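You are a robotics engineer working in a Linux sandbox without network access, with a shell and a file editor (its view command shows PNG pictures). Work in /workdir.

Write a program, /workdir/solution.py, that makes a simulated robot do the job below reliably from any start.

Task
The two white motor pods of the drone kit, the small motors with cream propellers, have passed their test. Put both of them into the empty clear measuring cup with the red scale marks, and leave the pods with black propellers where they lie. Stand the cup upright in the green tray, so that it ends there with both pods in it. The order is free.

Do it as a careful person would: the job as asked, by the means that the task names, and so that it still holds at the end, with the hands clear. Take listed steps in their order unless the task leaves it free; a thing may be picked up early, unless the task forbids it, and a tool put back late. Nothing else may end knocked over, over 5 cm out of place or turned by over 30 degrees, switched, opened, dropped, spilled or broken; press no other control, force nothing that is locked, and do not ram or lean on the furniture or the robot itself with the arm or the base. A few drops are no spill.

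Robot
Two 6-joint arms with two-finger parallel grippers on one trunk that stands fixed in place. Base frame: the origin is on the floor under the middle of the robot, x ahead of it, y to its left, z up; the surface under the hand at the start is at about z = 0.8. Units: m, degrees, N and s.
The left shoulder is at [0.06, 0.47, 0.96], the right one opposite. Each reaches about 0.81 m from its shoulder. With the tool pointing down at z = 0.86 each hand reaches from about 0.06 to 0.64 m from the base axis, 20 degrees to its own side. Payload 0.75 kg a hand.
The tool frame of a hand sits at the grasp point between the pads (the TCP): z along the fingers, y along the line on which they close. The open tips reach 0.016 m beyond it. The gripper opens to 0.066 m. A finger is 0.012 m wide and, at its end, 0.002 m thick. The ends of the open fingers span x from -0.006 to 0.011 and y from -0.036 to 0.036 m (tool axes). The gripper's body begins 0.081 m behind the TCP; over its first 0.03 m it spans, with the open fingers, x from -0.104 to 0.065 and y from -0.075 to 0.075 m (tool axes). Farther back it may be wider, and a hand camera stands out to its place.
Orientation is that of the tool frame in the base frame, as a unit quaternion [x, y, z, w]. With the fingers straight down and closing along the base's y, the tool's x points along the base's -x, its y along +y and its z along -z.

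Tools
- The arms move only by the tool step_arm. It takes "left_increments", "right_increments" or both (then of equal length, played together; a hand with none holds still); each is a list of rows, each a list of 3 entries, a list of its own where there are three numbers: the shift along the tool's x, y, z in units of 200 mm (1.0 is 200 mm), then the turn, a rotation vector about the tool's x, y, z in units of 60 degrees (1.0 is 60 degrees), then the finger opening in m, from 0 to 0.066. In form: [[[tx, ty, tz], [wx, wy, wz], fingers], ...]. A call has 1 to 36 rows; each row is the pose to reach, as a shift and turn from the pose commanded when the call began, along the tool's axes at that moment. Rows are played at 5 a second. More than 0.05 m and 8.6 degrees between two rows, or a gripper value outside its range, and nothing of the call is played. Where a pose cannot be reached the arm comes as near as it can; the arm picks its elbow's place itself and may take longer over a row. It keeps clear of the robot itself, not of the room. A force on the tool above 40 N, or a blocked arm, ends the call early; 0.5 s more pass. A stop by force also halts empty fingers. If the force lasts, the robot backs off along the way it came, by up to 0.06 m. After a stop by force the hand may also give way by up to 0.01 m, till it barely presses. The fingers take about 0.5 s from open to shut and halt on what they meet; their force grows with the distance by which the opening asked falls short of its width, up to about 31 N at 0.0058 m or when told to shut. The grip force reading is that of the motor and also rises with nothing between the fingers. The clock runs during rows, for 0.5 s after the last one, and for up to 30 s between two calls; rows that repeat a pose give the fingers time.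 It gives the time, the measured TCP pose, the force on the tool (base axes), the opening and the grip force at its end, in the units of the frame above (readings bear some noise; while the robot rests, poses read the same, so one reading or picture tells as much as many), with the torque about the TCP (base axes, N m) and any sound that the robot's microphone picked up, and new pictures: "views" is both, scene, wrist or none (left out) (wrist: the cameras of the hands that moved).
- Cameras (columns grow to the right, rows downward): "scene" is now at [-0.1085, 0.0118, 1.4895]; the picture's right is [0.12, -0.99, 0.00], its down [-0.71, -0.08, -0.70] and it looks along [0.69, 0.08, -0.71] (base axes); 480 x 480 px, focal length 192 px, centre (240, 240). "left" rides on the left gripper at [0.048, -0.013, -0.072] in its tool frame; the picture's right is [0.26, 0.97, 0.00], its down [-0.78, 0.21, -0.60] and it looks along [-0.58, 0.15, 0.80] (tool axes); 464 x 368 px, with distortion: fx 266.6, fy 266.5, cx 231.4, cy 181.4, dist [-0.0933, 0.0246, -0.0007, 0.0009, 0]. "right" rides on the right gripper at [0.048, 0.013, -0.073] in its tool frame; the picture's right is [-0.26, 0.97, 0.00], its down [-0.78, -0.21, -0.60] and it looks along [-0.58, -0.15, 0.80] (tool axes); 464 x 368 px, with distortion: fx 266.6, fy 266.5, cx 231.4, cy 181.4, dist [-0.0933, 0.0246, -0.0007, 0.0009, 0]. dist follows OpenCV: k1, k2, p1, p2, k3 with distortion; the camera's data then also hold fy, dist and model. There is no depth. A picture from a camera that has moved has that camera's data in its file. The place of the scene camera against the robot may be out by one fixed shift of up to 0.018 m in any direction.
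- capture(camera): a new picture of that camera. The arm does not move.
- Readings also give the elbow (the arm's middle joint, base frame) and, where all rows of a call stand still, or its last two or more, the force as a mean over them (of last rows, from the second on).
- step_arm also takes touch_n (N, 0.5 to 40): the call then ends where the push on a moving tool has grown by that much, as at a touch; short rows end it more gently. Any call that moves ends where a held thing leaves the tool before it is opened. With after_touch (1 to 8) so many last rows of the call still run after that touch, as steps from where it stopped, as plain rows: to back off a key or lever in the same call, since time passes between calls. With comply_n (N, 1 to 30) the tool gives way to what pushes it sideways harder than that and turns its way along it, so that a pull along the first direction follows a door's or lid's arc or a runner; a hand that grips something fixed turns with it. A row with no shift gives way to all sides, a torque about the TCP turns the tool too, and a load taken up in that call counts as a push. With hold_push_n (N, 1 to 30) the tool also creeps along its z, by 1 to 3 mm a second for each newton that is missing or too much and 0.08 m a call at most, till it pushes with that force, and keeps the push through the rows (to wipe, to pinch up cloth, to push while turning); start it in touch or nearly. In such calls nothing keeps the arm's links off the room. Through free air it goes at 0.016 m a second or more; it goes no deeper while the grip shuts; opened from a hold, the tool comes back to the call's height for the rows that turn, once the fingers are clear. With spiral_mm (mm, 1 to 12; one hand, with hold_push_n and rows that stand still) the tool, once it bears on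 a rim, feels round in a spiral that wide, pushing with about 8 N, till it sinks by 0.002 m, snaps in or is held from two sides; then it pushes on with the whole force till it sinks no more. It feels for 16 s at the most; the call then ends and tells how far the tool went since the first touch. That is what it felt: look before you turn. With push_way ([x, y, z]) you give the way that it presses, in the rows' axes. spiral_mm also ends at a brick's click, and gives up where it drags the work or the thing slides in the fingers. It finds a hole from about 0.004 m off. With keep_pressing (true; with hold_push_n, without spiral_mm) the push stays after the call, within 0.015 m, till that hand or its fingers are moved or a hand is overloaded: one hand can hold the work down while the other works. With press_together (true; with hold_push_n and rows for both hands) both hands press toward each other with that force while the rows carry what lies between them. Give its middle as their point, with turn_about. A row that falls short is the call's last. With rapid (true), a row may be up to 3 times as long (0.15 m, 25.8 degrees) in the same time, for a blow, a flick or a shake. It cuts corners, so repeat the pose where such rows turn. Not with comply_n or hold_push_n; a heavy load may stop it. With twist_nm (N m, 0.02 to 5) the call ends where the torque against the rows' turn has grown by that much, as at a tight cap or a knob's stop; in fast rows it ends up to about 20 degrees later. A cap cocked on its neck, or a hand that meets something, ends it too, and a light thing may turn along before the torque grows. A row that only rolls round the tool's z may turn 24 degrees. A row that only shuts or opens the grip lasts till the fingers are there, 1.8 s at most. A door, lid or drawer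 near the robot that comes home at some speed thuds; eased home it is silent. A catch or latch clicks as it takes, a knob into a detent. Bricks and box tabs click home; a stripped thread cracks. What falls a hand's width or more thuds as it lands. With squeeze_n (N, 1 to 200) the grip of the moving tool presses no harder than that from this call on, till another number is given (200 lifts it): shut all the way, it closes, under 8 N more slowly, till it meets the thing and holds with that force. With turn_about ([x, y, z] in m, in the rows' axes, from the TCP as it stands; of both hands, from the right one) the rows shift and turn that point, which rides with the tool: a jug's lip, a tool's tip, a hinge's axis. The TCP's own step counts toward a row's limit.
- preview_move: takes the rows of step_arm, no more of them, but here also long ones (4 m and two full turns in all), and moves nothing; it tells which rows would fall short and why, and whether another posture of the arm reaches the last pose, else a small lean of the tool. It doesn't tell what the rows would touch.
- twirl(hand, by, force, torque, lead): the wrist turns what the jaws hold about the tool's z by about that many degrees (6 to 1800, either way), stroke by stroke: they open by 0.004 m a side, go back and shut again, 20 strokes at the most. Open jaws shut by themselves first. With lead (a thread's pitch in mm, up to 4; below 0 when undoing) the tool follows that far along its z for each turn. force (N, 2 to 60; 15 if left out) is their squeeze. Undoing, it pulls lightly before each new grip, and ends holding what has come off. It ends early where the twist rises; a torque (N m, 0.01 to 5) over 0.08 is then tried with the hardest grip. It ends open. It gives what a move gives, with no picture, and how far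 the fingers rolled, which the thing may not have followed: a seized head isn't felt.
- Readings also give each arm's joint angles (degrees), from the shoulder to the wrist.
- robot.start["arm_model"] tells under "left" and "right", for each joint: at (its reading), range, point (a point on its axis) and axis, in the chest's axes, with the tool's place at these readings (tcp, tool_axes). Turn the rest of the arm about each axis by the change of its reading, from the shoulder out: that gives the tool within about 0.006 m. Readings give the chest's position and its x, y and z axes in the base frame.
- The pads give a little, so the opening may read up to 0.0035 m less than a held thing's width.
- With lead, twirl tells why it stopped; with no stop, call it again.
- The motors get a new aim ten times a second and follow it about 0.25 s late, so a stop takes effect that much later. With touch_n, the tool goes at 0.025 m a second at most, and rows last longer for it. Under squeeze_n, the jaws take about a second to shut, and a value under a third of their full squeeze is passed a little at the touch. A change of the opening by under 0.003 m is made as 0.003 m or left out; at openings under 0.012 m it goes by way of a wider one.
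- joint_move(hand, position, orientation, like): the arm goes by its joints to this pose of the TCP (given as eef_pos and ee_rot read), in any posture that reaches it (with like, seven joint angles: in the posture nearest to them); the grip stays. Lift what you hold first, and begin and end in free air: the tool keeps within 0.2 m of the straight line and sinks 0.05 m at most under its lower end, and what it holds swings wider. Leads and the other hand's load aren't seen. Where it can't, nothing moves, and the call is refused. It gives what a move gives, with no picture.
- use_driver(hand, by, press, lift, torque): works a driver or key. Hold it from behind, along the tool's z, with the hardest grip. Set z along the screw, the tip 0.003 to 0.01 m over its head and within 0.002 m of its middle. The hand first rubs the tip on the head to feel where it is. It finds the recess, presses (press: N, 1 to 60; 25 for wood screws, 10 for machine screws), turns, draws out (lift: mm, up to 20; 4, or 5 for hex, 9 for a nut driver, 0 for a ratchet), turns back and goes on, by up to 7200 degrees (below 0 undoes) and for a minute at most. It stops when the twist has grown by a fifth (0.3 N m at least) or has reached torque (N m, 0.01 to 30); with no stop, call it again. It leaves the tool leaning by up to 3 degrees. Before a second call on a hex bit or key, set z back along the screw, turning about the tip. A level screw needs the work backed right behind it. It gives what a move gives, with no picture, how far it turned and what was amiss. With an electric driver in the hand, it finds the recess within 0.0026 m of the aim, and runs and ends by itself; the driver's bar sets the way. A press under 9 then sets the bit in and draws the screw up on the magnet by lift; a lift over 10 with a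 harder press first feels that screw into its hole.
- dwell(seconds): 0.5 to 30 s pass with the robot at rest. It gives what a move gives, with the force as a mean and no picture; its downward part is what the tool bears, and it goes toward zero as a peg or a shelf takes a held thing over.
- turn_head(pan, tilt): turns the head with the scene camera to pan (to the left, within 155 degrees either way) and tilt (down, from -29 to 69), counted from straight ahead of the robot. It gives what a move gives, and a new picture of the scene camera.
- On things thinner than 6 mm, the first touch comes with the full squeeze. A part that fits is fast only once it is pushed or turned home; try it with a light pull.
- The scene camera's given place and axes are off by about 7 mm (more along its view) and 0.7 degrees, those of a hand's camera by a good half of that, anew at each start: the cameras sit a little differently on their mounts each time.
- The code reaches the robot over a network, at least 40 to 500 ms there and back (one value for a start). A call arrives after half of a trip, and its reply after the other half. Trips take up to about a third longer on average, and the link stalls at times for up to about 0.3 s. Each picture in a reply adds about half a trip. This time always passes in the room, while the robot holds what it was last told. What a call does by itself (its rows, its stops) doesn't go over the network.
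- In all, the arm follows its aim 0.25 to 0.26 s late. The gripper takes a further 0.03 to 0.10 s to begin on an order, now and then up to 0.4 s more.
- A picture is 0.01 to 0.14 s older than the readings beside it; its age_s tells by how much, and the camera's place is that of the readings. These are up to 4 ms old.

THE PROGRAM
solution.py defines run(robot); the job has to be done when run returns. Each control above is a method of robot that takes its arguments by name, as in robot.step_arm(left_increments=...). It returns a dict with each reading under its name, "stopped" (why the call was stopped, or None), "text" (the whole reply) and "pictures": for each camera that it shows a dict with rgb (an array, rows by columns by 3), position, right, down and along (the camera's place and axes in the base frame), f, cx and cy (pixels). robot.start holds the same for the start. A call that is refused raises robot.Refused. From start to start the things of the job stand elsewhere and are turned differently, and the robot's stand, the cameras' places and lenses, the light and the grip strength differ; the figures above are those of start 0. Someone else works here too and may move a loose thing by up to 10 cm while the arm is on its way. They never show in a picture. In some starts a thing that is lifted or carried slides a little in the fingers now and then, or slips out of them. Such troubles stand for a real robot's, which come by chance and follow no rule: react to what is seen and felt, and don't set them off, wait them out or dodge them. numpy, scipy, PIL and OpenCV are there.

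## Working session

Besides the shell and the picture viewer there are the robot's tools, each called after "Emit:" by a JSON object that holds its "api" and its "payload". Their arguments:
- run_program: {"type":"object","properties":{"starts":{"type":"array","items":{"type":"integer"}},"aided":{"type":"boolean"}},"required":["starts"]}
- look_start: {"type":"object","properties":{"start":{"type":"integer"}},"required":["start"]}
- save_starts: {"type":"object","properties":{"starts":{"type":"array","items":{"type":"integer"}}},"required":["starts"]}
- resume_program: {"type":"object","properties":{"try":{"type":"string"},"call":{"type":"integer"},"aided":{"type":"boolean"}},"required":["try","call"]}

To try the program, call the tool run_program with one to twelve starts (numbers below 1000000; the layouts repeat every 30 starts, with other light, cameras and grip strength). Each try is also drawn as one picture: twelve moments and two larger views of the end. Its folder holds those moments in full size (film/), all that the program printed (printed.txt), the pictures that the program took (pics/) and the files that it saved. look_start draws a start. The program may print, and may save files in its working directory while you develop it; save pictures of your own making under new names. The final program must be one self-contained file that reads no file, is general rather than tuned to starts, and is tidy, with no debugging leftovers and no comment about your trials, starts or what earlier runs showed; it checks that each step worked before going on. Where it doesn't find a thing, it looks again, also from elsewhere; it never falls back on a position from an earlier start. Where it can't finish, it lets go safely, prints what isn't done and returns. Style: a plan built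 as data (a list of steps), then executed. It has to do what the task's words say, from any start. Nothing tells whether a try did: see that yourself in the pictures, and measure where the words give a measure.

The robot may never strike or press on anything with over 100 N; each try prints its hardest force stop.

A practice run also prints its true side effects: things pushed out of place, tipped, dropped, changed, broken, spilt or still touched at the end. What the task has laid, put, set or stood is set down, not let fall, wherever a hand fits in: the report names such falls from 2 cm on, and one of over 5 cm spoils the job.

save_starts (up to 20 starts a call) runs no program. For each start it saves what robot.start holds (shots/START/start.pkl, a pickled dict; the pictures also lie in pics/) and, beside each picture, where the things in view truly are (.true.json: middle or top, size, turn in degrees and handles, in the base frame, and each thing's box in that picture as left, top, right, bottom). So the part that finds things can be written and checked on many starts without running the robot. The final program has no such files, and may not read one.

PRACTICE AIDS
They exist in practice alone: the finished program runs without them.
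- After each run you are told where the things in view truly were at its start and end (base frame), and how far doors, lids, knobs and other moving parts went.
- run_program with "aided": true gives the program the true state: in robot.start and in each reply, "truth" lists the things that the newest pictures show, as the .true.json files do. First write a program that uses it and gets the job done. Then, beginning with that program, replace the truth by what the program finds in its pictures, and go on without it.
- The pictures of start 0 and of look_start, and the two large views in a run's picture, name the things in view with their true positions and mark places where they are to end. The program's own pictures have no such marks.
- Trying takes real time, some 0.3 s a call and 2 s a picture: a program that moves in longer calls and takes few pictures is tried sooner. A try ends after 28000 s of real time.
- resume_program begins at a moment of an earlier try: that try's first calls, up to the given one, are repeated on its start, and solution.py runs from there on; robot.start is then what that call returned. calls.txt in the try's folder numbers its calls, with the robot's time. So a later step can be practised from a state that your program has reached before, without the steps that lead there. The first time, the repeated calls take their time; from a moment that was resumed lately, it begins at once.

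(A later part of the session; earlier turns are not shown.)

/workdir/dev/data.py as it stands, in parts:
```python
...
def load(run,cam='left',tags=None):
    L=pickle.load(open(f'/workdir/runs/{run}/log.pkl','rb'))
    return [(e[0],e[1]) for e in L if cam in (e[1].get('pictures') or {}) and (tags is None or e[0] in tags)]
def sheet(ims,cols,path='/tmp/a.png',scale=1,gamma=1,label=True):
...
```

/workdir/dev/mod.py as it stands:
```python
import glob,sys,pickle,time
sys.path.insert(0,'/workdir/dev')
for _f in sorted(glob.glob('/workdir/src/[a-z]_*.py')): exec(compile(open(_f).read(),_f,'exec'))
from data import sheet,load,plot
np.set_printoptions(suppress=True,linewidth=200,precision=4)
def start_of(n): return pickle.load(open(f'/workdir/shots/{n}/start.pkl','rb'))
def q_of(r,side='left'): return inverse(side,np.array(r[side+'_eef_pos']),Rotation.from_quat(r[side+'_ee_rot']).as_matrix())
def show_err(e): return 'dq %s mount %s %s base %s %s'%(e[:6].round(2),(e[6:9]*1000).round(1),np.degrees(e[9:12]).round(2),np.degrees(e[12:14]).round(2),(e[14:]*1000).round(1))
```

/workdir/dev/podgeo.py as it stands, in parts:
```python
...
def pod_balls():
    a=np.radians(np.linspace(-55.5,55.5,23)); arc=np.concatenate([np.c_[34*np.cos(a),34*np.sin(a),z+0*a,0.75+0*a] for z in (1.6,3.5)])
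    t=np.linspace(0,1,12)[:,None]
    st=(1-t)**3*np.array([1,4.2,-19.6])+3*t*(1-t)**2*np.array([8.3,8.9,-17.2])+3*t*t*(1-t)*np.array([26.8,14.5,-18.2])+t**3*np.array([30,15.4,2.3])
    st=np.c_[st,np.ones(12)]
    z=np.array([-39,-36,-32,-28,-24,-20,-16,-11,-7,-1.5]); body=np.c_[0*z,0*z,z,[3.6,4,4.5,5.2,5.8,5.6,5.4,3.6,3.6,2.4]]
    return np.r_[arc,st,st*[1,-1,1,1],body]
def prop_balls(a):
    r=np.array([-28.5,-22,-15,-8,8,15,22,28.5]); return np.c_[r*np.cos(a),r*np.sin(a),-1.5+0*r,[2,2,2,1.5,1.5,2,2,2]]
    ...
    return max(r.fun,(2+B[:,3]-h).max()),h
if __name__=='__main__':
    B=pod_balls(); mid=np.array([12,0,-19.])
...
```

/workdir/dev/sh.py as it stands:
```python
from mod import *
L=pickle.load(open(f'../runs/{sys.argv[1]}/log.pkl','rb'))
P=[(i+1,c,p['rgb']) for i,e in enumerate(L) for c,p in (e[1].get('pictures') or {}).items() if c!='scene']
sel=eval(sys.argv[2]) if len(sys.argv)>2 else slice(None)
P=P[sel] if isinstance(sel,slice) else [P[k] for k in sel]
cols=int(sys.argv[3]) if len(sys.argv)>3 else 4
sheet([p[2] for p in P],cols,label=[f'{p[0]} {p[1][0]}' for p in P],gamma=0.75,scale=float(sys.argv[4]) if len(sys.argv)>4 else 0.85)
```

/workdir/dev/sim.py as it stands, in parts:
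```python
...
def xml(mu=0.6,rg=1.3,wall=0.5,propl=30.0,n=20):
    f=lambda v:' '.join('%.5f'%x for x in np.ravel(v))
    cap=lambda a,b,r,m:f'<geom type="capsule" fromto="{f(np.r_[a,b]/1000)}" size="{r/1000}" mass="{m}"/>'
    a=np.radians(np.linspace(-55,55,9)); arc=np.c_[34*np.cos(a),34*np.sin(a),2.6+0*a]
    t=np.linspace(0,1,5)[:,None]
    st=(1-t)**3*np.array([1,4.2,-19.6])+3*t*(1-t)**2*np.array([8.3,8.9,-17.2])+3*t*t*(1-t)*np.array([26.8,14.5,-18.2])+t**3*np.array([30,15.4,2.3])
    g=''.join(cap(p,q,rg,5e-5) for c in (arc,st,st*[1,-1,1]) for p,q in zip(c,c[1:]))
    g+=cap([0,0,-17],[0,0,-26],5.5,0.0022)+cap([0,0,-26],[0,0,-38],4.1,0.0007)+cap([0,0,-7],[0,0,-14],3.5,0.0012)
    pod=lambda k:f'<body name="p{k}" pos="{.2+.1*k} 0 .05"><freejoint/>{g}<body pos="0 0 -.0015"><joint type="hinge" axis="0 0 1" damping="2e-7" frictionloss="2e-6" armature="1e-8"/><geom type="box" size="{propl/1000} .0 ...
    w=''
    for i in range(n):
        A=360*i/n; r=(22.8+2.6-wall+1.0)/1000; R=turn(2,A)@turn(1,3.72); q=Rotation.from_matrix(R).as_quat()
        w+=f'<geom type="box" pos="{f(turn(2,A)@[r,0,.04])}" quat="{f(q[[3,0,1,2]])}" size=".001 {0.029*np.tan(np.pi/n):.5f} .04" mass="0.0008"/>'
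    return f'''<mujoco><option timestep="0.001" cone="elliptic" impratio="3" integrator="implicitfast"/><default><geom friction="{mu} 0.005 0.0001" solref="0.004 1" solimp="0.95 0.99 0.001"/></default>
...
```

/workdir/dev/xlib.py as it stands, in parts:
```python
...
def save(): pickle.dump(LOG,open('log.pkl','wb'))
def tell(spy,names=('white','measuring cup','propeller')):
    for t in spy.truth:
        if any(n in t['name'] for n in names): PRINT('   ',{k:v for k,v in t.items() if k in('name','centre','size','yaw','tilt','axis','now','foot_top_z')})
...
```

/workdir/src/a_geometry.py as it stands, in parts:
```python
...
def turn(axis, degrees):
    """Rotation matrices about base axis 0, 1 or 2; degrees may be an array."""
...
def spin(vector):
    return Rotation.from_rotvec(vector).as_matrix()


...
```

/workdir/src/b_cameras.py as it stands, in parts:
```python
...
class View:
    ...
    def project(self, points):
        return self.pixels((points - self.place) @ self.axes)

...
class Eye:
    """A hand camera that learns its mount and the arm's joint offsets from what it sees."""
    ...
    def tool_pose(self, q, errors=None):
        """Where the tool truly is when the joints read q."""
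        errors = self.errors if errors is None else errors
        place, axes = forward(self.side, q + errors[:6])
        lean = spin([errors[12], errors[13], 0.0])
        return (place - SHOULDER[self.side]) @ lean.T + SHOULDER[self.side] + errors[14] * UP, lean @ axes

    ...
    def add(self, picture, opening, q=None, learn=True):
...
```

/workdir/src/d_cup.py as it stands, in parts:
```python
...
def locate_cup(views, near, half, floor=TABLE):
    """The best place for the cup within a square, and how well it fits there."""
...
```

View /tmp/a.png

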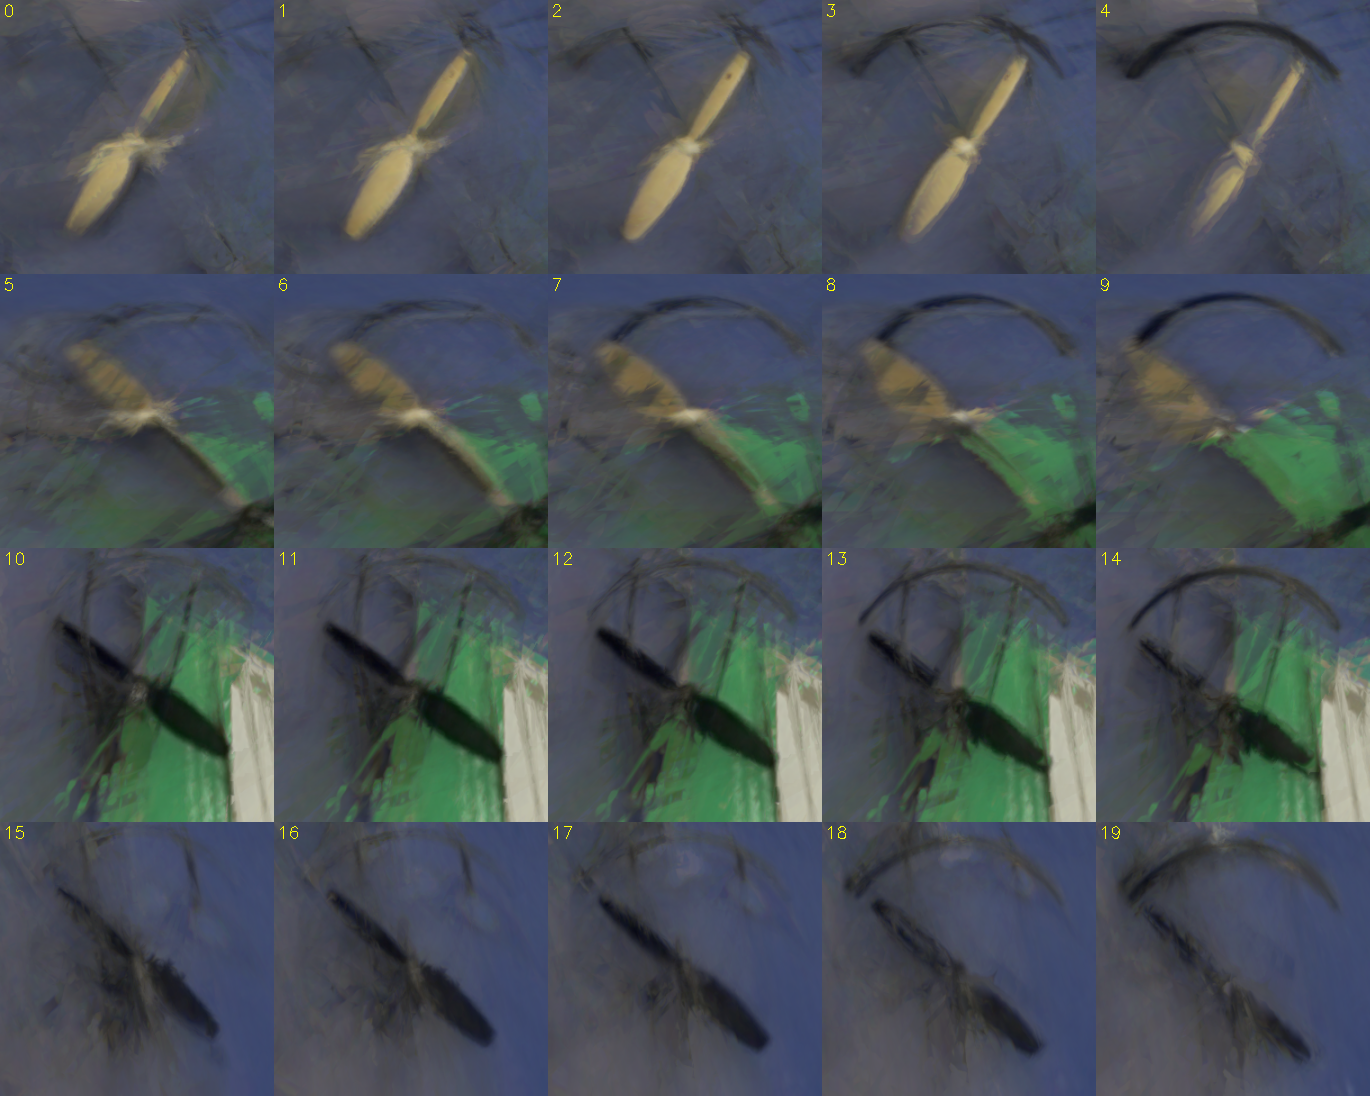

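```bash
cd /workdir/dev; cat > simb.py <<'E'
import mujoco
from podgeo import *
def xml(mu=0.6,rg=0.0,wall=0.0,propl=30.3,n=24,soft=0.004,thick=1.0):
    f=lambda v:' '.join('%.6f'%x for x in np.ravel(v))
    cap=lambda a,b,r,m:f'<geom type="capsule" fromto="{f(np.r_[a,b]/1000)}" size="{r/1000}" mass="{m}"/>'
    quat=lambda R:f(Rotation.from_matrix(R).as_quat()[[3,0,1,2]])
    a=np.radians(np.linspace(-54.5,54.5,8)); arc=np.c_[34*np.cos(a),34*np.sin(a),0*a]
    t=np.linspace(0,1,5)[:,None]
    st=(1-t)**3*np.array([1,4.2,-19.6])+3*t*(1-t)**2*np.array([8.3,8.9,-17.2])+3*t*t*(1-t)*np.array([26.8,14.5,-18.2])+t**3*np.array([30,15.4,2.3])
    g=''.join(cap(p,q,1.0+rg,4e-5) for c in (st,st*[1,-1,1]) for p,q in zip(c,c[1:]))
    g+=''.join(cap(p,q,0.9+rg,3e-5) for c in (arc+[0,0,1.7],arc+[0,0,3.4]) for p,q in zip(c,c[1:]))
    g+=cap([0,0,-17],[0,0,-26],5.5+rg,0.0022)+cap([0,0,-26],[0,0,-38],4.1+rg,0.0007)+cap([0,0,-7],[0,0,-14],3.5+rg,0.0012)
    blades=''.join(f'<geom type="box" pos="{f(turn(2,A)@[propl/2000+.001,0,0])}" quat="{quat(turn(2,A)@turn(0,14))}" size="{propl/2000-.001} .0027 {thick*0.0007}" mass="0.00015"/>' for A in (0,180))
    pod=lambda k:f'<body name="p{k}" pos="{.2+.1*k} 0 .05"><freejoint/>{g}<body pos="0 0 -.001"><joint type="hinge" axis="0 0 1" damping="2e-7" frictionloss="2e-6" armature="1e-8"/>{blades}<geom type="sphere" size=".0023" mass="5e-5"/></body></body>'
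    w=''
    for i in range(n):
        A=360*i/n; r=(22.8+2.6-wall+0.8)/1000
        w+=f'<geom type="box" pos="{f(turn(2,A)@[r,0,.04])}" quat="{quat(turn(2,A)@turn(1,3.72))}" size=".0008 {0.029*np.tan(np.pi/n):.5f} .04" mass="0.0008"/>'
    return f'''<mujoco><option timestep="0.0015" cone="elliptic" impratio="3" integrator="implicitfast" iterations="15" tolerance="1e-6"/><default><geom friction="{mu} 0.005 0.0001" solref="{soft} 1" solimp="0.95 0.99 0.001"/></default>
<worldbody><geom type="plane" size="1 1 .1"/><body name="cup" pos="0 0 0.0001"><geom type="cylinder" size=".0236 .0012" pos="0 0 .0012" mass="0.004"/>{w}</body>{pod(0)}{pod(1)}</worldbody></mujoco>'''
class Sim:
    def __init__(s,**kw): s.m=mujoco.MjModel.from_xml_string(xml(**kw)); s.d=mujoco.MjData(s.m)
    def reset(s): mujoco.mj_resetData(s.m,s.d); s.d.qpos[8:11]=[1,0,30]
    def put(s,k,p,R,a):
        o=8*k; s.d.qpos[o:o+3]=p; mujoco.mju_mat2Quat(s.d.qpos[o+3:o+7],np.ravel(R)); s.d.qpos[o+7]=a; s.d.qvel[7*k:7+7*k]=0
    def get(s,k):
        o=8*k; R=np.zeros(9); mujoco.mju_quat2Mat(R,s.d.qpos[o+3:o+7]); return s.d.qpos[o:o+3].copy(),R.reshape(3,3),s.d.qpos[o+7]
    def touching(s,k):
        mujoco.mj_kinematics(s.m,s.d); mujoco.mj_collision(s.m,s.d)
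        if not s.d.ncon: return False
        b=s.m.geom_bodyid[s.d.contact.geom]; return ((b==2+2*k)|(b==3+2*k)).any()
    def lower(s,k,p,R,a):
        s.put(k,[p[0],p[1],0.14],R,a)
        for z in np.arange(0.135,0.0,-0.0012):
            s.d.qpos[8*k+2]=z
            if s.touching(k): return z+0.0012
    def run(s,t=0.6): mujoco.mj_step(s.m,s.d,int(t/0.0015))
    def shake(s,rng,n=4,amp=1.0):
        for i in range(n):
            s.m.opt.gravity[:]=[0,0,-9.81]+rng.normal(0,amp,3); s.run(0.04)
        s.m.opt.gravity[:]=[0,0,-9.81]; s.run(0.08)
    def centre(s,k):
        p,R,_=s.get(k); return (p+R@[.015,0,-.0185])*1000
    def com(s,k):
        p,R,_=s.get(k); return (p+R@[.003,0,-.018])*1000
    def desc(s,k):
        p,R,a=s.get(k); return 'hub %s lean %3d lowaz %4d yaw %4d prop %3d c %s'%((p*1000).round(0),np.degrees(np.arccos(R[2,2])),np.degrees(np.arctan2(-R[2,1],-R[2,0])),yaw_of(R),(np.degrees(a)+90)%180-90,s.centre(k).round(0))
def yaw_of(R): return np.degrees(np.arctan2(R[1,0]-R[0,1],R[0,0]+R[1,1]))
def leaned(lx,ly):
    """lean vector (degrees) toward the low side, in the pod frame"""
    return spin(np.radians([-ly,lx,0.0]))
def models(n,seed=0):
    r=np.random.default_rng(seed)
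    return [Sim(mu=r.uniform(.4,1.0),rg=r.uniform(-.1,.6),wall=r.uniform(-.2,.7),propl=r.uniform(29.5,31),thick=r.uniform(.8,2)) for _ in range(n)]
def drop(S,k,rng,yaw,lx,ly,x,y,a,gap=0.003,base=(0,0),noise=1.0):
    Y=turn(2,yaw); R=spin(rng.normal(0,.03*noise,3))@Y@leaned(lx,ly); p=(Y@[x/1000,y/1000,0])[:2]+base+rng.normal(0,.001*noise,2)
    a=np.radians(a+rng.normal(0,4*noise)); z=S.lower(k,p,R,a)+gap*rng.uniform(0.1,1); S.put(k,[*p,z],R,a); S.run(0.35); return z
if __name__=='__main__':
    M=models(8); rng=np.random.default_rng(0); t=time.time()
    for S in M:
        S.reset(); z=drop(S,0,rng,0,3.8,21.7,-10.5,-2.5,48); print(round(z,3),S.desc(0))
    print(time.time()-t)
    from tr import pod_from_truth
    L=pickle.load(open('../runs/012_start7/log.pkl','rb')); T=[e[1]['truth'] for e in L if e[1].get('truth')][-1]
    pod=[t for t in T if 'white' in t['name']][0]; prop=[t for t in T if t['name']=='propeller'][0]; print(pod,prop)
    d=np.array(pod['centre'])-prop['centre']; print(d, np.degrees(np.arctan2(d[1],d[0])))
    print(turn(2,-160)@(np.array(prop['centre'])-[.352,.25,.8]),turn(2,-160)@prop['axis'])
E
python simb.py
```

```text
0.081 hub [-9. -2. 73.] lean  24 lowaz   81 yaw    0 prop  86 c [  4. -10.  55.]
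0.08 hub [-11.  -2.  79.] lean  20 lowaz   76 yaw    0 prop  36 c [ 3. -9. 60.]
0.085 hub [-10.  -3.  77.] lean  19 lowaz   69 yaw    0 prop  55 c [ 2. -9. 58.]
0.091 hub [-13.  -0.  75.] lean  24 lowaz   97 yaw   -9 prop  79 c [  2. -10.  59.]
0.092 hub [-12.  -0.  75.] lean  23 lowaz   90 yaw   -7 prop  76 c [  2. -10.  58.]
0.093 hub [-12.  -3.  79.] lean  15 lowaz   65 yaw    0 prop  48 c [ 1. -8. 59.]
0.09 hub [-11.  -2.  76.] lean  20 lowaz   68 yaw   -2 prop  63 c [ 1. -8. 56.]
0.089 hub [-12.   0.  76.] lean  21 lowaz   88 yaw  -14 prop  75 c [  1. -10.  58.]
0.04733109474182129
{'name': 'white clockwise motor pod', 'centre': [0.347, 0.253, 0.862], 'size': [0.041, 0.048, 0.046], 'yaw': -174.0, 'tilt': 4, 'foot_top_z': [0.837, 0.887]} {'name': 'propeller', 'centre': [0.362, 0.243, 0.88], 'moves': 'turns', 'axis': [-0.05, -0.05, 1.0], 'pivot': [0.362, 0.243, 0.88], 'now': -0.6, 'shut_open': [0.0, 360.0]}
[-0.015  0.01  -0.018] 146.30993247402023
[-0.0118  0.0032  0.08  ] [0.0299 0.0641 1.    ]
```

```bash
cd /workdir/dev; python tr.py | grep -v '^ '; python - <<'E'
from mod import *
for run in ('010_start7','011_start7','012_start7'):
    L=pickle.load(open(f'../runs/{run}/log.pkl','rb')); print(run,[(i+1,[t['now'] for t in e[1]['truth'] if t['name']=='propeller']) for i,e in enumerate(L) if e[1].get('truth') and e[0]=='capture'])
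E
python sh.py 012_start7 'slice(0,9)' 3 1
```

```text
24 [0.586 0.123 0.821] [0.7705 0.4703 0.4303] [ 0.4482 -0.8797  0.1589] [ 0.4265 -0.882   0.2004] -0.0182 0.0141 0.1 0
43 [0.44  0.234 0.893] [ 0.5782 -0.3689 -0.7277] [-0.7924 -0.0415 -0.6086] [-0.8061 -0.1204 -0.5794] -0.0182 0.0142 5.4 3
47 [0.439 0.229 0.876] [ 0.5313 -0.5414 -0.6516] [-0.796  -0.0557 -0.6028] [-0.8184 -0.1291 -0.56  ] -0.0181 0.0139 68.6 6
52 [0.441 0.227 0.867] [ 0.4694 -0.6392 -0.6092] [-0.7991 -0.0139 -0.6011] [-0.8265 -0.0752 -0.5579] -0.0175 0.0155 88.6 4
56 [0.438 0.232 0.861] [ 0.41   -0.6499 -0.6399] [-0.8882 -0.1248 -0.4422] [-0.9024 -0.1871 -0.3881] -0.0179 0.014 95.2 0
60 [0.438 0.235 0.862] [ 0.4905 -0.6407 -0.5907] [-0.8221 -0.1155 -0.5575] [-0.8208 -0.1121 -0.5601] -0.018 0.0136 89.5 1
62 [0.433 0.235 0.861] [ 0.3488 -0.6577 -0.6677] [-0.88    0.0154 -0.4748] [-0.8915 -0.0131 -0.4528] -0.0185 0.0141 88.4 0
010_start7 [(6, []), (8, [1.3]), (16, [0.0, 1.3, 0.0, 0.0]), (24, [0.1, 1.3, 0.0, 0.0]), (26, [5.1, 0.0, 0.0]), (29, [5.4, 1.3, 0.0, 0.0]), (38, [5.4, 1.3, 0.0]), (39, [5.4]), (42, [5.4]), (43, [5.4]), (46, [68.6, 1.3]), (47, [68.6, 1.3]), (51, [88.6, 1.3]), (52, [88.6, 1.3]), (54, [95.1, 1.3]), (56, [95.2, 1.3]), (57, [95.2, 1.3]), (60, [89.5, 1.3]), (62, [88.4, 1.3])]
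011_start7 [(6, []), (8, [0.0]), (15, [1.3, 0.0, 0.0, 0.0]), (18, [0.0, 1.3, 0.0, 0.0]), (20, [-0.3, 1.3, 0.0, 0.0]), (23, [-0.3, 0.0, 0.0])]
012_start7 [(5, [-0.3, 0.0]), (9, [-0.3, 0.0]), (11, [-0.3, 0.0]), (13, [-0.6, 0.0]), (17, [-0.6, 0.0]), (19, [-0.6, 0.0, 1.3]), (21, [-0.6]), (24, [-0.6])]
```

View /tmp/a.png

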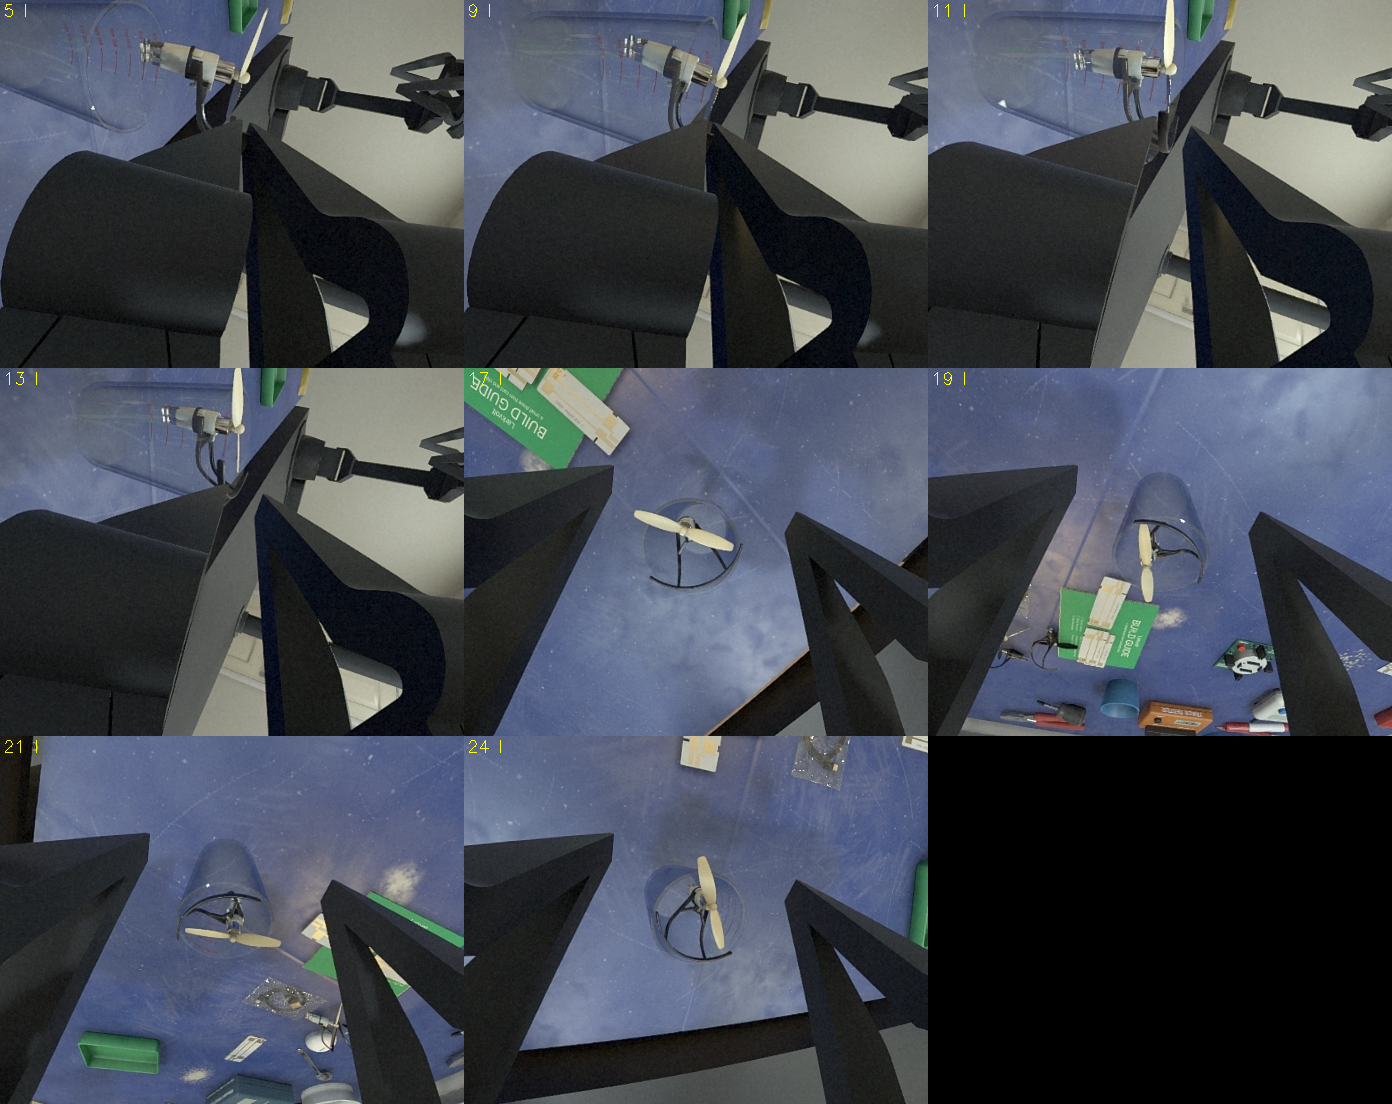

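```bash
cd /workdir/dev; cat > u1.py <<'E'
from podgeo import *
ERR=np.array( [-0.00039, -0.29574, 0.14159, -0.51127, -1.68407, -3.65586, -0.00428, -0.00198, 0.00299, -0.00491, -0.00619, 0.0011, -0.0014, 0.00972, 0.00077] )
E=Eye('left',start_of(7)); E.errors=ERR.copy()
def views(run):
    L=pickle.load(open(f'../runs/{run}/log.pkl','rb')); w=0.066; out=[]
    for i,e in enumerate(L):
        w=e[1].get('left_grip_width',w)
        if e[0]=='capture': v=E.add(e[1]['pictures']['left'],w,learn=False); v.truth=e[1].get('truth'); out.append(v)
    return out
V=views('012_start7'); W=views('011_start7')
held=(np.array([0.01869, -0.00353, 0.04083]),spin([-0.21723, 2.11089, 2.11267]))
def draw(v,P,im,k=3,col=(255,0,0)):
    for u in v.project(P): cv2.circle(im,(int((u[0]+.5)*k),int((u[1]+.5)*k)),1,col,-1)
if __name__=='__main__':
  for v in V+W[:2]: print(v.q.round(0),locate_cup([v],[.357,.251],0.012))
  print(locate_cup(V[4:],[.357,.251],0.012))
  ims=[]
  for v in (W[3],W[4],W[5],V[0]):
    p,R=E.tool_pose(v.q); B=np.r_[pod_balls(),prop_balls(np.radians(48))][:,:3]/1000; P=(B@held[1].T+held[0])@R.T+p
    im=cv2.resize(v.rgb,None,fx=3,fy=3,interpolation=cv2.INTER_CUBIC); draw(v,P,im); ims.append(im[:480,330:1000])
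  sheet(ims,2,gamma=.7)
E
python u1.py
```

```text
[ -1.  11. 127.  71.  81. 127.] (array([0.3586, 0.2532, 0.8   ]), 0.3947368383407593)
[ -1.  20. 129.  74.  78. 117.] (array([0.3572, 0.2475, 0.8   ]), 0.33290092047158776)
[ -1.  20. 129.  74.  78. 117.] (array([0.3575, 0.2503, 0.8   ]), 0.3622258117754165)
[ -5.  18. 127.  70.  81. 118.] (array([0.3574, 0.2508, 0.8   ]), 0.43837195489464736)
[ 40.  -5. 121.  -2.  41. 159.] (array([0.3709, 0.2653, 0.8   ]), 0.10903266072273254)
[ 44.   0. 114.   0.  67.  52.] (array([0.3562, 0.2505, 0.8   ]), 0.5699596405029297)
[ 31.  -2. 116.   0.  66. -41.] (array([0.3567, 0.2512, 0.8   ]), 0.5142726500829061)
[  30.   -6.  123.    5.   40. -156.] (array([0.3572, 0.2511, 0.8   ]), 0.4687289794286092)
[ 38. -14. 117.   0.  78.   4.] (array([0.3569, 0.2512, 0.8   ]), 0.5623788038889567)
[ 32.  -5. 122.  -0.  65. -34.] (array([0.3573, 0.2513, 0.8   ]), 0.4903486967086792)
(array([0.3568, 0.2509, 0.8   ]), 0.6454225097383771)
```

View /tmp/a.png

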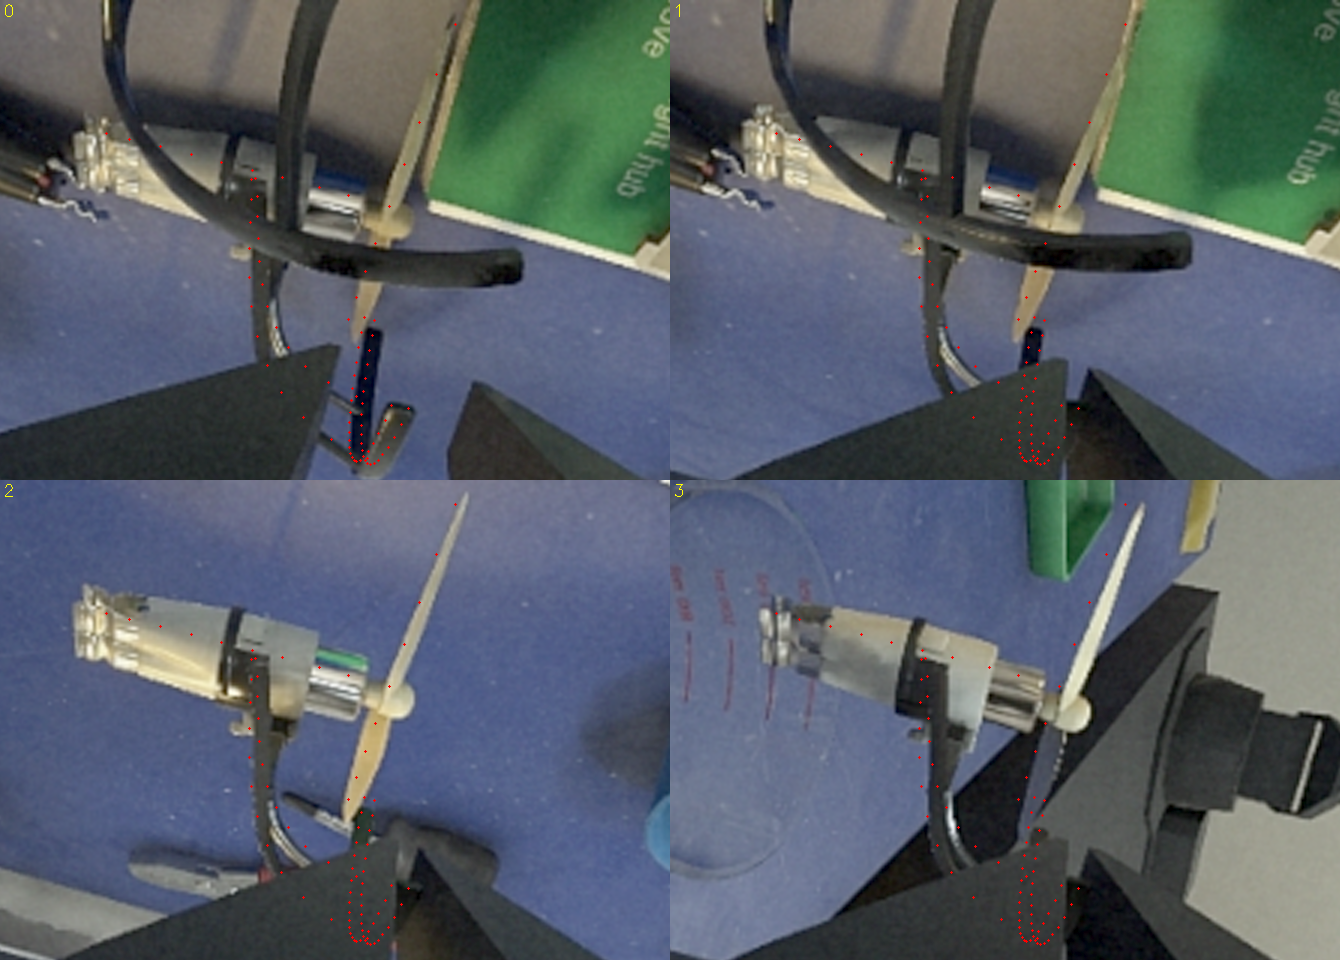

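```bash
cd /workdir/dev; python - <<'E'
s=open('simb.py').read()
s=s.replace("soft=0.004,thick=1.0)","soft=0.004,thick=1.0,hf=2e-5)").replace('frictionloss="2e-6"','frictionloss="{hf}"')
s=s.replace("<worldbody>",'<asset><mesh name="fa" vertex="{fv(1)}"/><mesh name="fb" vertex="{fv(-1)}"/></asset><worldbody>')
s=s.replace("{pod(0)}{pod(1)}</worldbody>",'{pod(0)}{pod(1)}{fing("fa",0)}{fing("fb",1)}</worldbody>')
s=s.replace("    w=''\n","""    fv=lambda sg:f([[sx*h,sg*y,z] for z,h,ys in ((0,.006,(0,.002)),(-.048,.0235,(.003,.021))) for sx in (-1,1) for y in ys])
    fing=lambda m,k:f'<body gravcomp="1" pos="{-1-k} 0 1"><freejoint/><inertial pos="0 0 0" mass="100" diaginertia="10 10 10"/><geom type="mesh" mesh="{m}" contype="0" conaffinity="2" friction="1.0 .005 .0001"/></body>'
    w=''
""")
s=s.replace('solimp="0.95 0.99 0.001"/>','solimp="0.95 0.99 0.001" contype="3"/>').replace('<geom type="plane"','<geom contype="1" type="plane"')
s=s[:s.index("def models")]+'''
def models(n,seed=0):
    r=np.random.default_rng(seed)
    return [Sim(mu=r.uniform(.4,1.0),rg=r.uniform(-.1,.6),wall=r.uniform(-.2,.7),propl=r.uniform(29.5,31),thick=r.uniform(.8,2),hf=np.exp(r.uniform(np.log(3e-6),np.log(1e-4)))) for _ in range(n)]
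def hand(S,p,R,phi,half):
    z=R@[np.cos(np.radians(phi)),np.sin(np.radians(phi)),0]; y=R[:,2]; T=np.stack([np.cross(y,z),y,z],1)
    tip=p+R@[.0227,-.0253,.0026]+z*.004; q=np.zeros(4); mujoco.mju_mat2Quat(q,T.ravel())
    for j,sg in enumerate((1,-1)): S.d.qpos[16+7*j:23+7*j]=np.r_[tip+sg*half*y,q]
    S.d.qvel[14:]=0; return y,z
def away(S):
    S.d.qpos[16:19]=[-1,0,1]; S.d.qpos[23:26]=[-2,0,1]; S.d.qvel[14:]=0
def blocked(S,k):
    mujoco.mj_kinematics(S.m,S.d); mujoco.mj_collision(S.m,S.d)
    if not S.d.ncon: return False
    b=S.m.geom_bodyid[S.d.contact.geom]; mine=(b==2+2*k)|(b==3+2*k)|(b>=6)
    return (mine[:,0]!=mine[:,1]).any()
def drop(S,k,rng,yaw,lx,ly,x,y,a,phi=90,gap=0.003,base=(0,0),noise=1.0,low=0):
    Y=turn(2,yaw); R=spin(rng.normal(0,.03*noise,3))@Y@leaned(lx,ly); p=(Y@[x/1000,y/1000,0])[:2]+base+rng.normal(0,.001*noise,2)
    a=np.radians(a+rng.normal(0,4*noise)); S.put(k,[*p,0.135],R,a); yy,zz=hand(S,np.r_[p,0.135],R,phi,0.0045); ix=[8*k+2,18,25]; z=0.135
    while z>low and not blocked(S,k): S.d.qpos[ix]-=0.0012; z-=0.0012
    z+=0.0012+gap*rng.uniform(0.1,1); S.put(k,[*p,z],R,a); hand(S,np.r_[p,z],R,phi,0.0024)
    S.d.qvel[14:17]=yy*.03; S.d.qvel[20:23]=-yy*.03; S.run(0.07); S.d.qvel[14:]=0; S.run(0.1)
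    S.d.qvel[14:17]=S.d.qvel[20:23]=-zz*.04; S.run(0.4); away(S); S.run(0.15); return z
if __name__=='__main__':
    M=models(10); rng=np.random.default_rng(0); t=time.time()
    for off in ((-10.5,-2.5),(-8,1.5)):
      for S in M:
        S.reset(); z=drop(S,0,rng,0,3.8,21.7,*off,48,102); print(round(z,3),S.desc(0))
    print(time.time()-t)
'''
open('simb.py','w').write(s)
E
python simb.py
cat > simc.py <<'E'
from simb import *
PROP={'A':-33,'B':48}; PHI={'A':80,'B':102}
def height(S,k):
    c,m=S.centre(k),S.com(k); z=max(c[2],m[2]); r=max(np.hypot(*c[:2]),np.hypot(*m[:2]))
    return 110 if (r>26 or z<30) else z+max(0,r-17)
def trial(S,rng,order,u,yaw,noise=1.0,show=False):
    S.reset(); z0=drop(S,0,rng,0,*u[:4],PROP[order[0]],PHI[order[0]],noise=noise); one=S.desc(0) if show else 0
    if height(S,0)>75: return 110
    p,R,_=S.get(0); z=drop(S,1,rng,yaw_of(R)+yaw+u[8],*u[4:8],PROP[order[1]],PHI[order[1]],noise=noise); S.shake(rng)
    h=max(height(S,0),height(S,1))
    if show: print('%3d'%h,one,'| rel %3d'%(z*1000),S.desc(1))
    return h
def cost(h): return np.mean(np.minimum(h,100)+2*np.clip(np.array(h)-72,0,15))
LO=np.array([-30,13,-22,-16,-30,13,-22,-20,-20.]); HI=np.array([30,45,12,16,30,50,16,20,20.])
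def cem(order,yaw,M,rng,u,s,gens,pop=40,rep=3):
    C=np.diag(s**2)
    for g in range(gens):
        U=np.clip(rng.multivariate_normal(u,C,pop),LO,HI)
        c=[cost([trial(M[rng.integers(len(M))],rng,order,v,yaw) for _ in range(rep)]) for v in U]
        El=U[np.argsort(c)[:pop//4]]; d=El-u; C=0.65*C+0.35*d.T@d/len(d); u=El.mean(0)
    return u
if __name__=='__main__':
    order=sys.argv[1]; M=models(24,1); rng=np.random.default_rng(2); t=time.time()
    for yaw in range(-160,181,40):
        u=cem(order,yaw,M,rng,np.array([4,22,-10.5,-2.5,0,25,-5,0,0.]),np.array([8,5,2.5,2.5,14,9,8,8,12.]),11)
        h=[trial(S,rng,order,u,yaw) for S in M*2]
        print(order,yaw,u.round(1).tolist(),'cost %.1f'%cost(h),np.percentile(h,[10,50,75,90,100]).round(0),int(time.time()-t),flush=True)
E
(OMP_NUM_THREADS=1 timeout 1500 python simc.py AB > /tmp/ab.txt 2>&1 &) ; OMP_NUM_THREADS=1 timeout 560 python simc.py BA > /tmp/ba.txt 2>&1; cat /tmp/ab.txt /tmp/ba.txt
```

```text
0.081 hub [-9. -2. 76.] lean  24 lowaz   75 yaw    1 prop  48 c [  5. -10.  57.]
0.08 hub [-9. -3. 77.] lean  22 lowaz   81 yaw    0 prop  51 c [  5. -10.  59.]
0.084 hub [-10.  -2.  76.] lean  21 lowaz   74 yaw   -1 prop  55 c [  3. -10.  58.]
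0.083 hub [-8. -2. 76.] lean  25 lowaz   81 yaw   -1 prop  46 c [  5. -11.  58.]
0.1 hub [-5.  6. 83.] lean   5 lowaz  -19 yaw  -47 prop  76 c [ 4. -3. 63.]
0.091 hub [-12.  -6.  74.] lean  27 lowaz  123 yaw   -6 prop -78 c [  7. -14.  62.]
0.092 hub [ -3. -15.  81.] lean   8 lowaz   37 yaw   64 prop  29 c [ 4. -4. 61.]
0.081 hub [-9. -2. 77.] lean  22 lowaz   74 yaw   -1 prop  40 c [  4. -10.  58.]
0.104 hub [ -9. -11.  82.] lean   6 lowaz  -13 yaw   57 prop  35 c [-3.  0. 62.]
0.091 hub [ -4. -13.  79.] lean  13 lowaz   46 yaw   64 prop  39 c [ 4. -4. 59.]
0.093 hub [-8.  3. 80.] lean  36 lowaz  125 yaw    1 prop  50 c [13. -4. 70.]
0.093 hub [-5. -1. 82.] lean  28 lowaz  129 yaw    8 prop  48 c [16. -4. 70.]
0.093 hub [ -0. -19.  83.] lean   5 lowaz  -88 yaw  113 prop  -6 c [-8. -6. 64.]
0.092 hub [-6.  1. 80.] lean  35 lowaz  130 yaw    0 prop  56 c [15. -5. 70.]
0.092 hub [-6. -1. 82.] lean  20 lowaz  127 yaw    3 prop  51 c [13. -5. 67.]
0.092 hub [-4.  0. 80.] lean  23 lowaz  140 yaw  -27 prop  70 c [ 12. -12.  68.]
0.092 hub [-6. -1. 81.] lean  30 lowaz  131 yaw    8 prop  51 c [15. -3. 71.]
0.092 hub [-10.  -2.  81.] lean   4 lowaz    9 yaw    1 prop  65 c [ 4. -2. 62.]
0.094 hub [ -3. -13.  80.] lean  13 lowaz   52 yaw   64 prop  45 c [ 5. -3. 60.]
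0.092 hub [-7.  2. 81.] lean  29 lowaz  120 yaw    0 prop  41 c [12. -5. 69.]
0.23827862739562988
AB -160 [19.6, 33.0, -15.7, -3.6, -1.1, 29.4, -11.8, 14.8, 8.3] cost 70.2 [ 67.  68.  69.  70. 110.] 41
AB -120 [-3.2, 16.8, -10.1, -7.9, 1.1, 28.8, -18.2, 18.0, 12.6] cost 87.7 [ 71.  75.  80.  89. 110.] 87
AB -80 [2.8, 16.2, -11.8, -2.9, 5.3, 17.4, -13.1, 5.9, 10.5] cost 76.7 [71. 73. 74. 75. 84.] 138
AB -40 [-19.4, 17.3, -14.9, 4.0, -10.0, 31.4, -8.6, 2.6, 15.3] cost 77.6 [69. 73. 76. 78. 82.] 193
AB 0 [-17.5, 21.9, -14.6, 3.9, -26.6, 14.8, -18.5, -7.4, -13.7] cost 66.5 [65. 66. 67. 69. 75.] 247
AB 40 [-18.4, 24.7, -12.9, 0.3, -5.9, 30.2, -13.5, 4.5, -2.5] cost 69.2 [65. 67. 69. 72. 81.] 296
AB 80 [-1.1, 13.8, -11.1, -5.0, -24.9, 17.6, 0.7, 12.9, -9.6] cost 73.7 [67. 69. 74. 78. 79.] 342
AB 120 [-10.2, 26.6, -14.0, -4.5, 14.4, 16.3, -2.1, 3.8, -10.8] cost 88.4 [ 68.  76.  82.  88. 110.] 389
AB 160 [3.6, 18.0, -9.4, -3.8, -6.8, 14.7, -5.2, -3.8, 0.2] cost 75.4 [70. 72. 73. 75. 91.] 435
BA -160 [-20.3, 16.9, -8.5, -7.3, -2.6, 14.7, -10.8, 0.0, 8.3] cost 70.6 [65. 69. 73. 73. 78.] 49
BA -120 [-11.8, 15.3, -7.7, -7.8, -5.8, 16.7, -15.1, 3.4, -11.8] cost 73.4 [ 64.  68.  70.  79. 110.] 100
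BA -80 [4.6, 15.8, -9.7, -3.9, -24.1, 17.5, -6.1, 14.9, -2.2] cost 85.5 [70. 77. 79. 81. 82.] 151
BA -40 [-13.1, 15.4, -15.8, -2.7, 2.7, 21.3, 5.7, 16.9, -9.4] cost 79.9 [68. 73. 76. 82. 88.] 205
BA 0 [0.3, 18.3, -10.9, -2.9, -12.7, 20.7, -6.2, 3.2, 12.2] cost 78.9 [72. 74. 76. 77. 79.] 256
BA 40 [-3.2, 18.0, -6.4, -6.1, -27.5, 17.4, -19.5, 2.4, 16.0] cost 71.1 [66. 69. 70. 71. 99.] 307
BA 80 [-11.2, 21.9, -11.3, -4.4, -5.1, 20.0, -10.7, 5.0, 10.4] cost 74.4 [ 67.  70.  71.  77. 110.] 353
BA 120 [-1.5, 15.3, -9.3, -4.3, -2.8, 21.3, -11.1, 4.0, 1.4] cost 76.2 [ 66.  69.  73.  81. 110.] 402
BA 160 [-14.3, 17.3, -10.1, -4.9, -7.5, 18.6, -14.4, 7.7, -2.0] cost 91.2 [ 68.  80.  84.  85. 110.] 451
```

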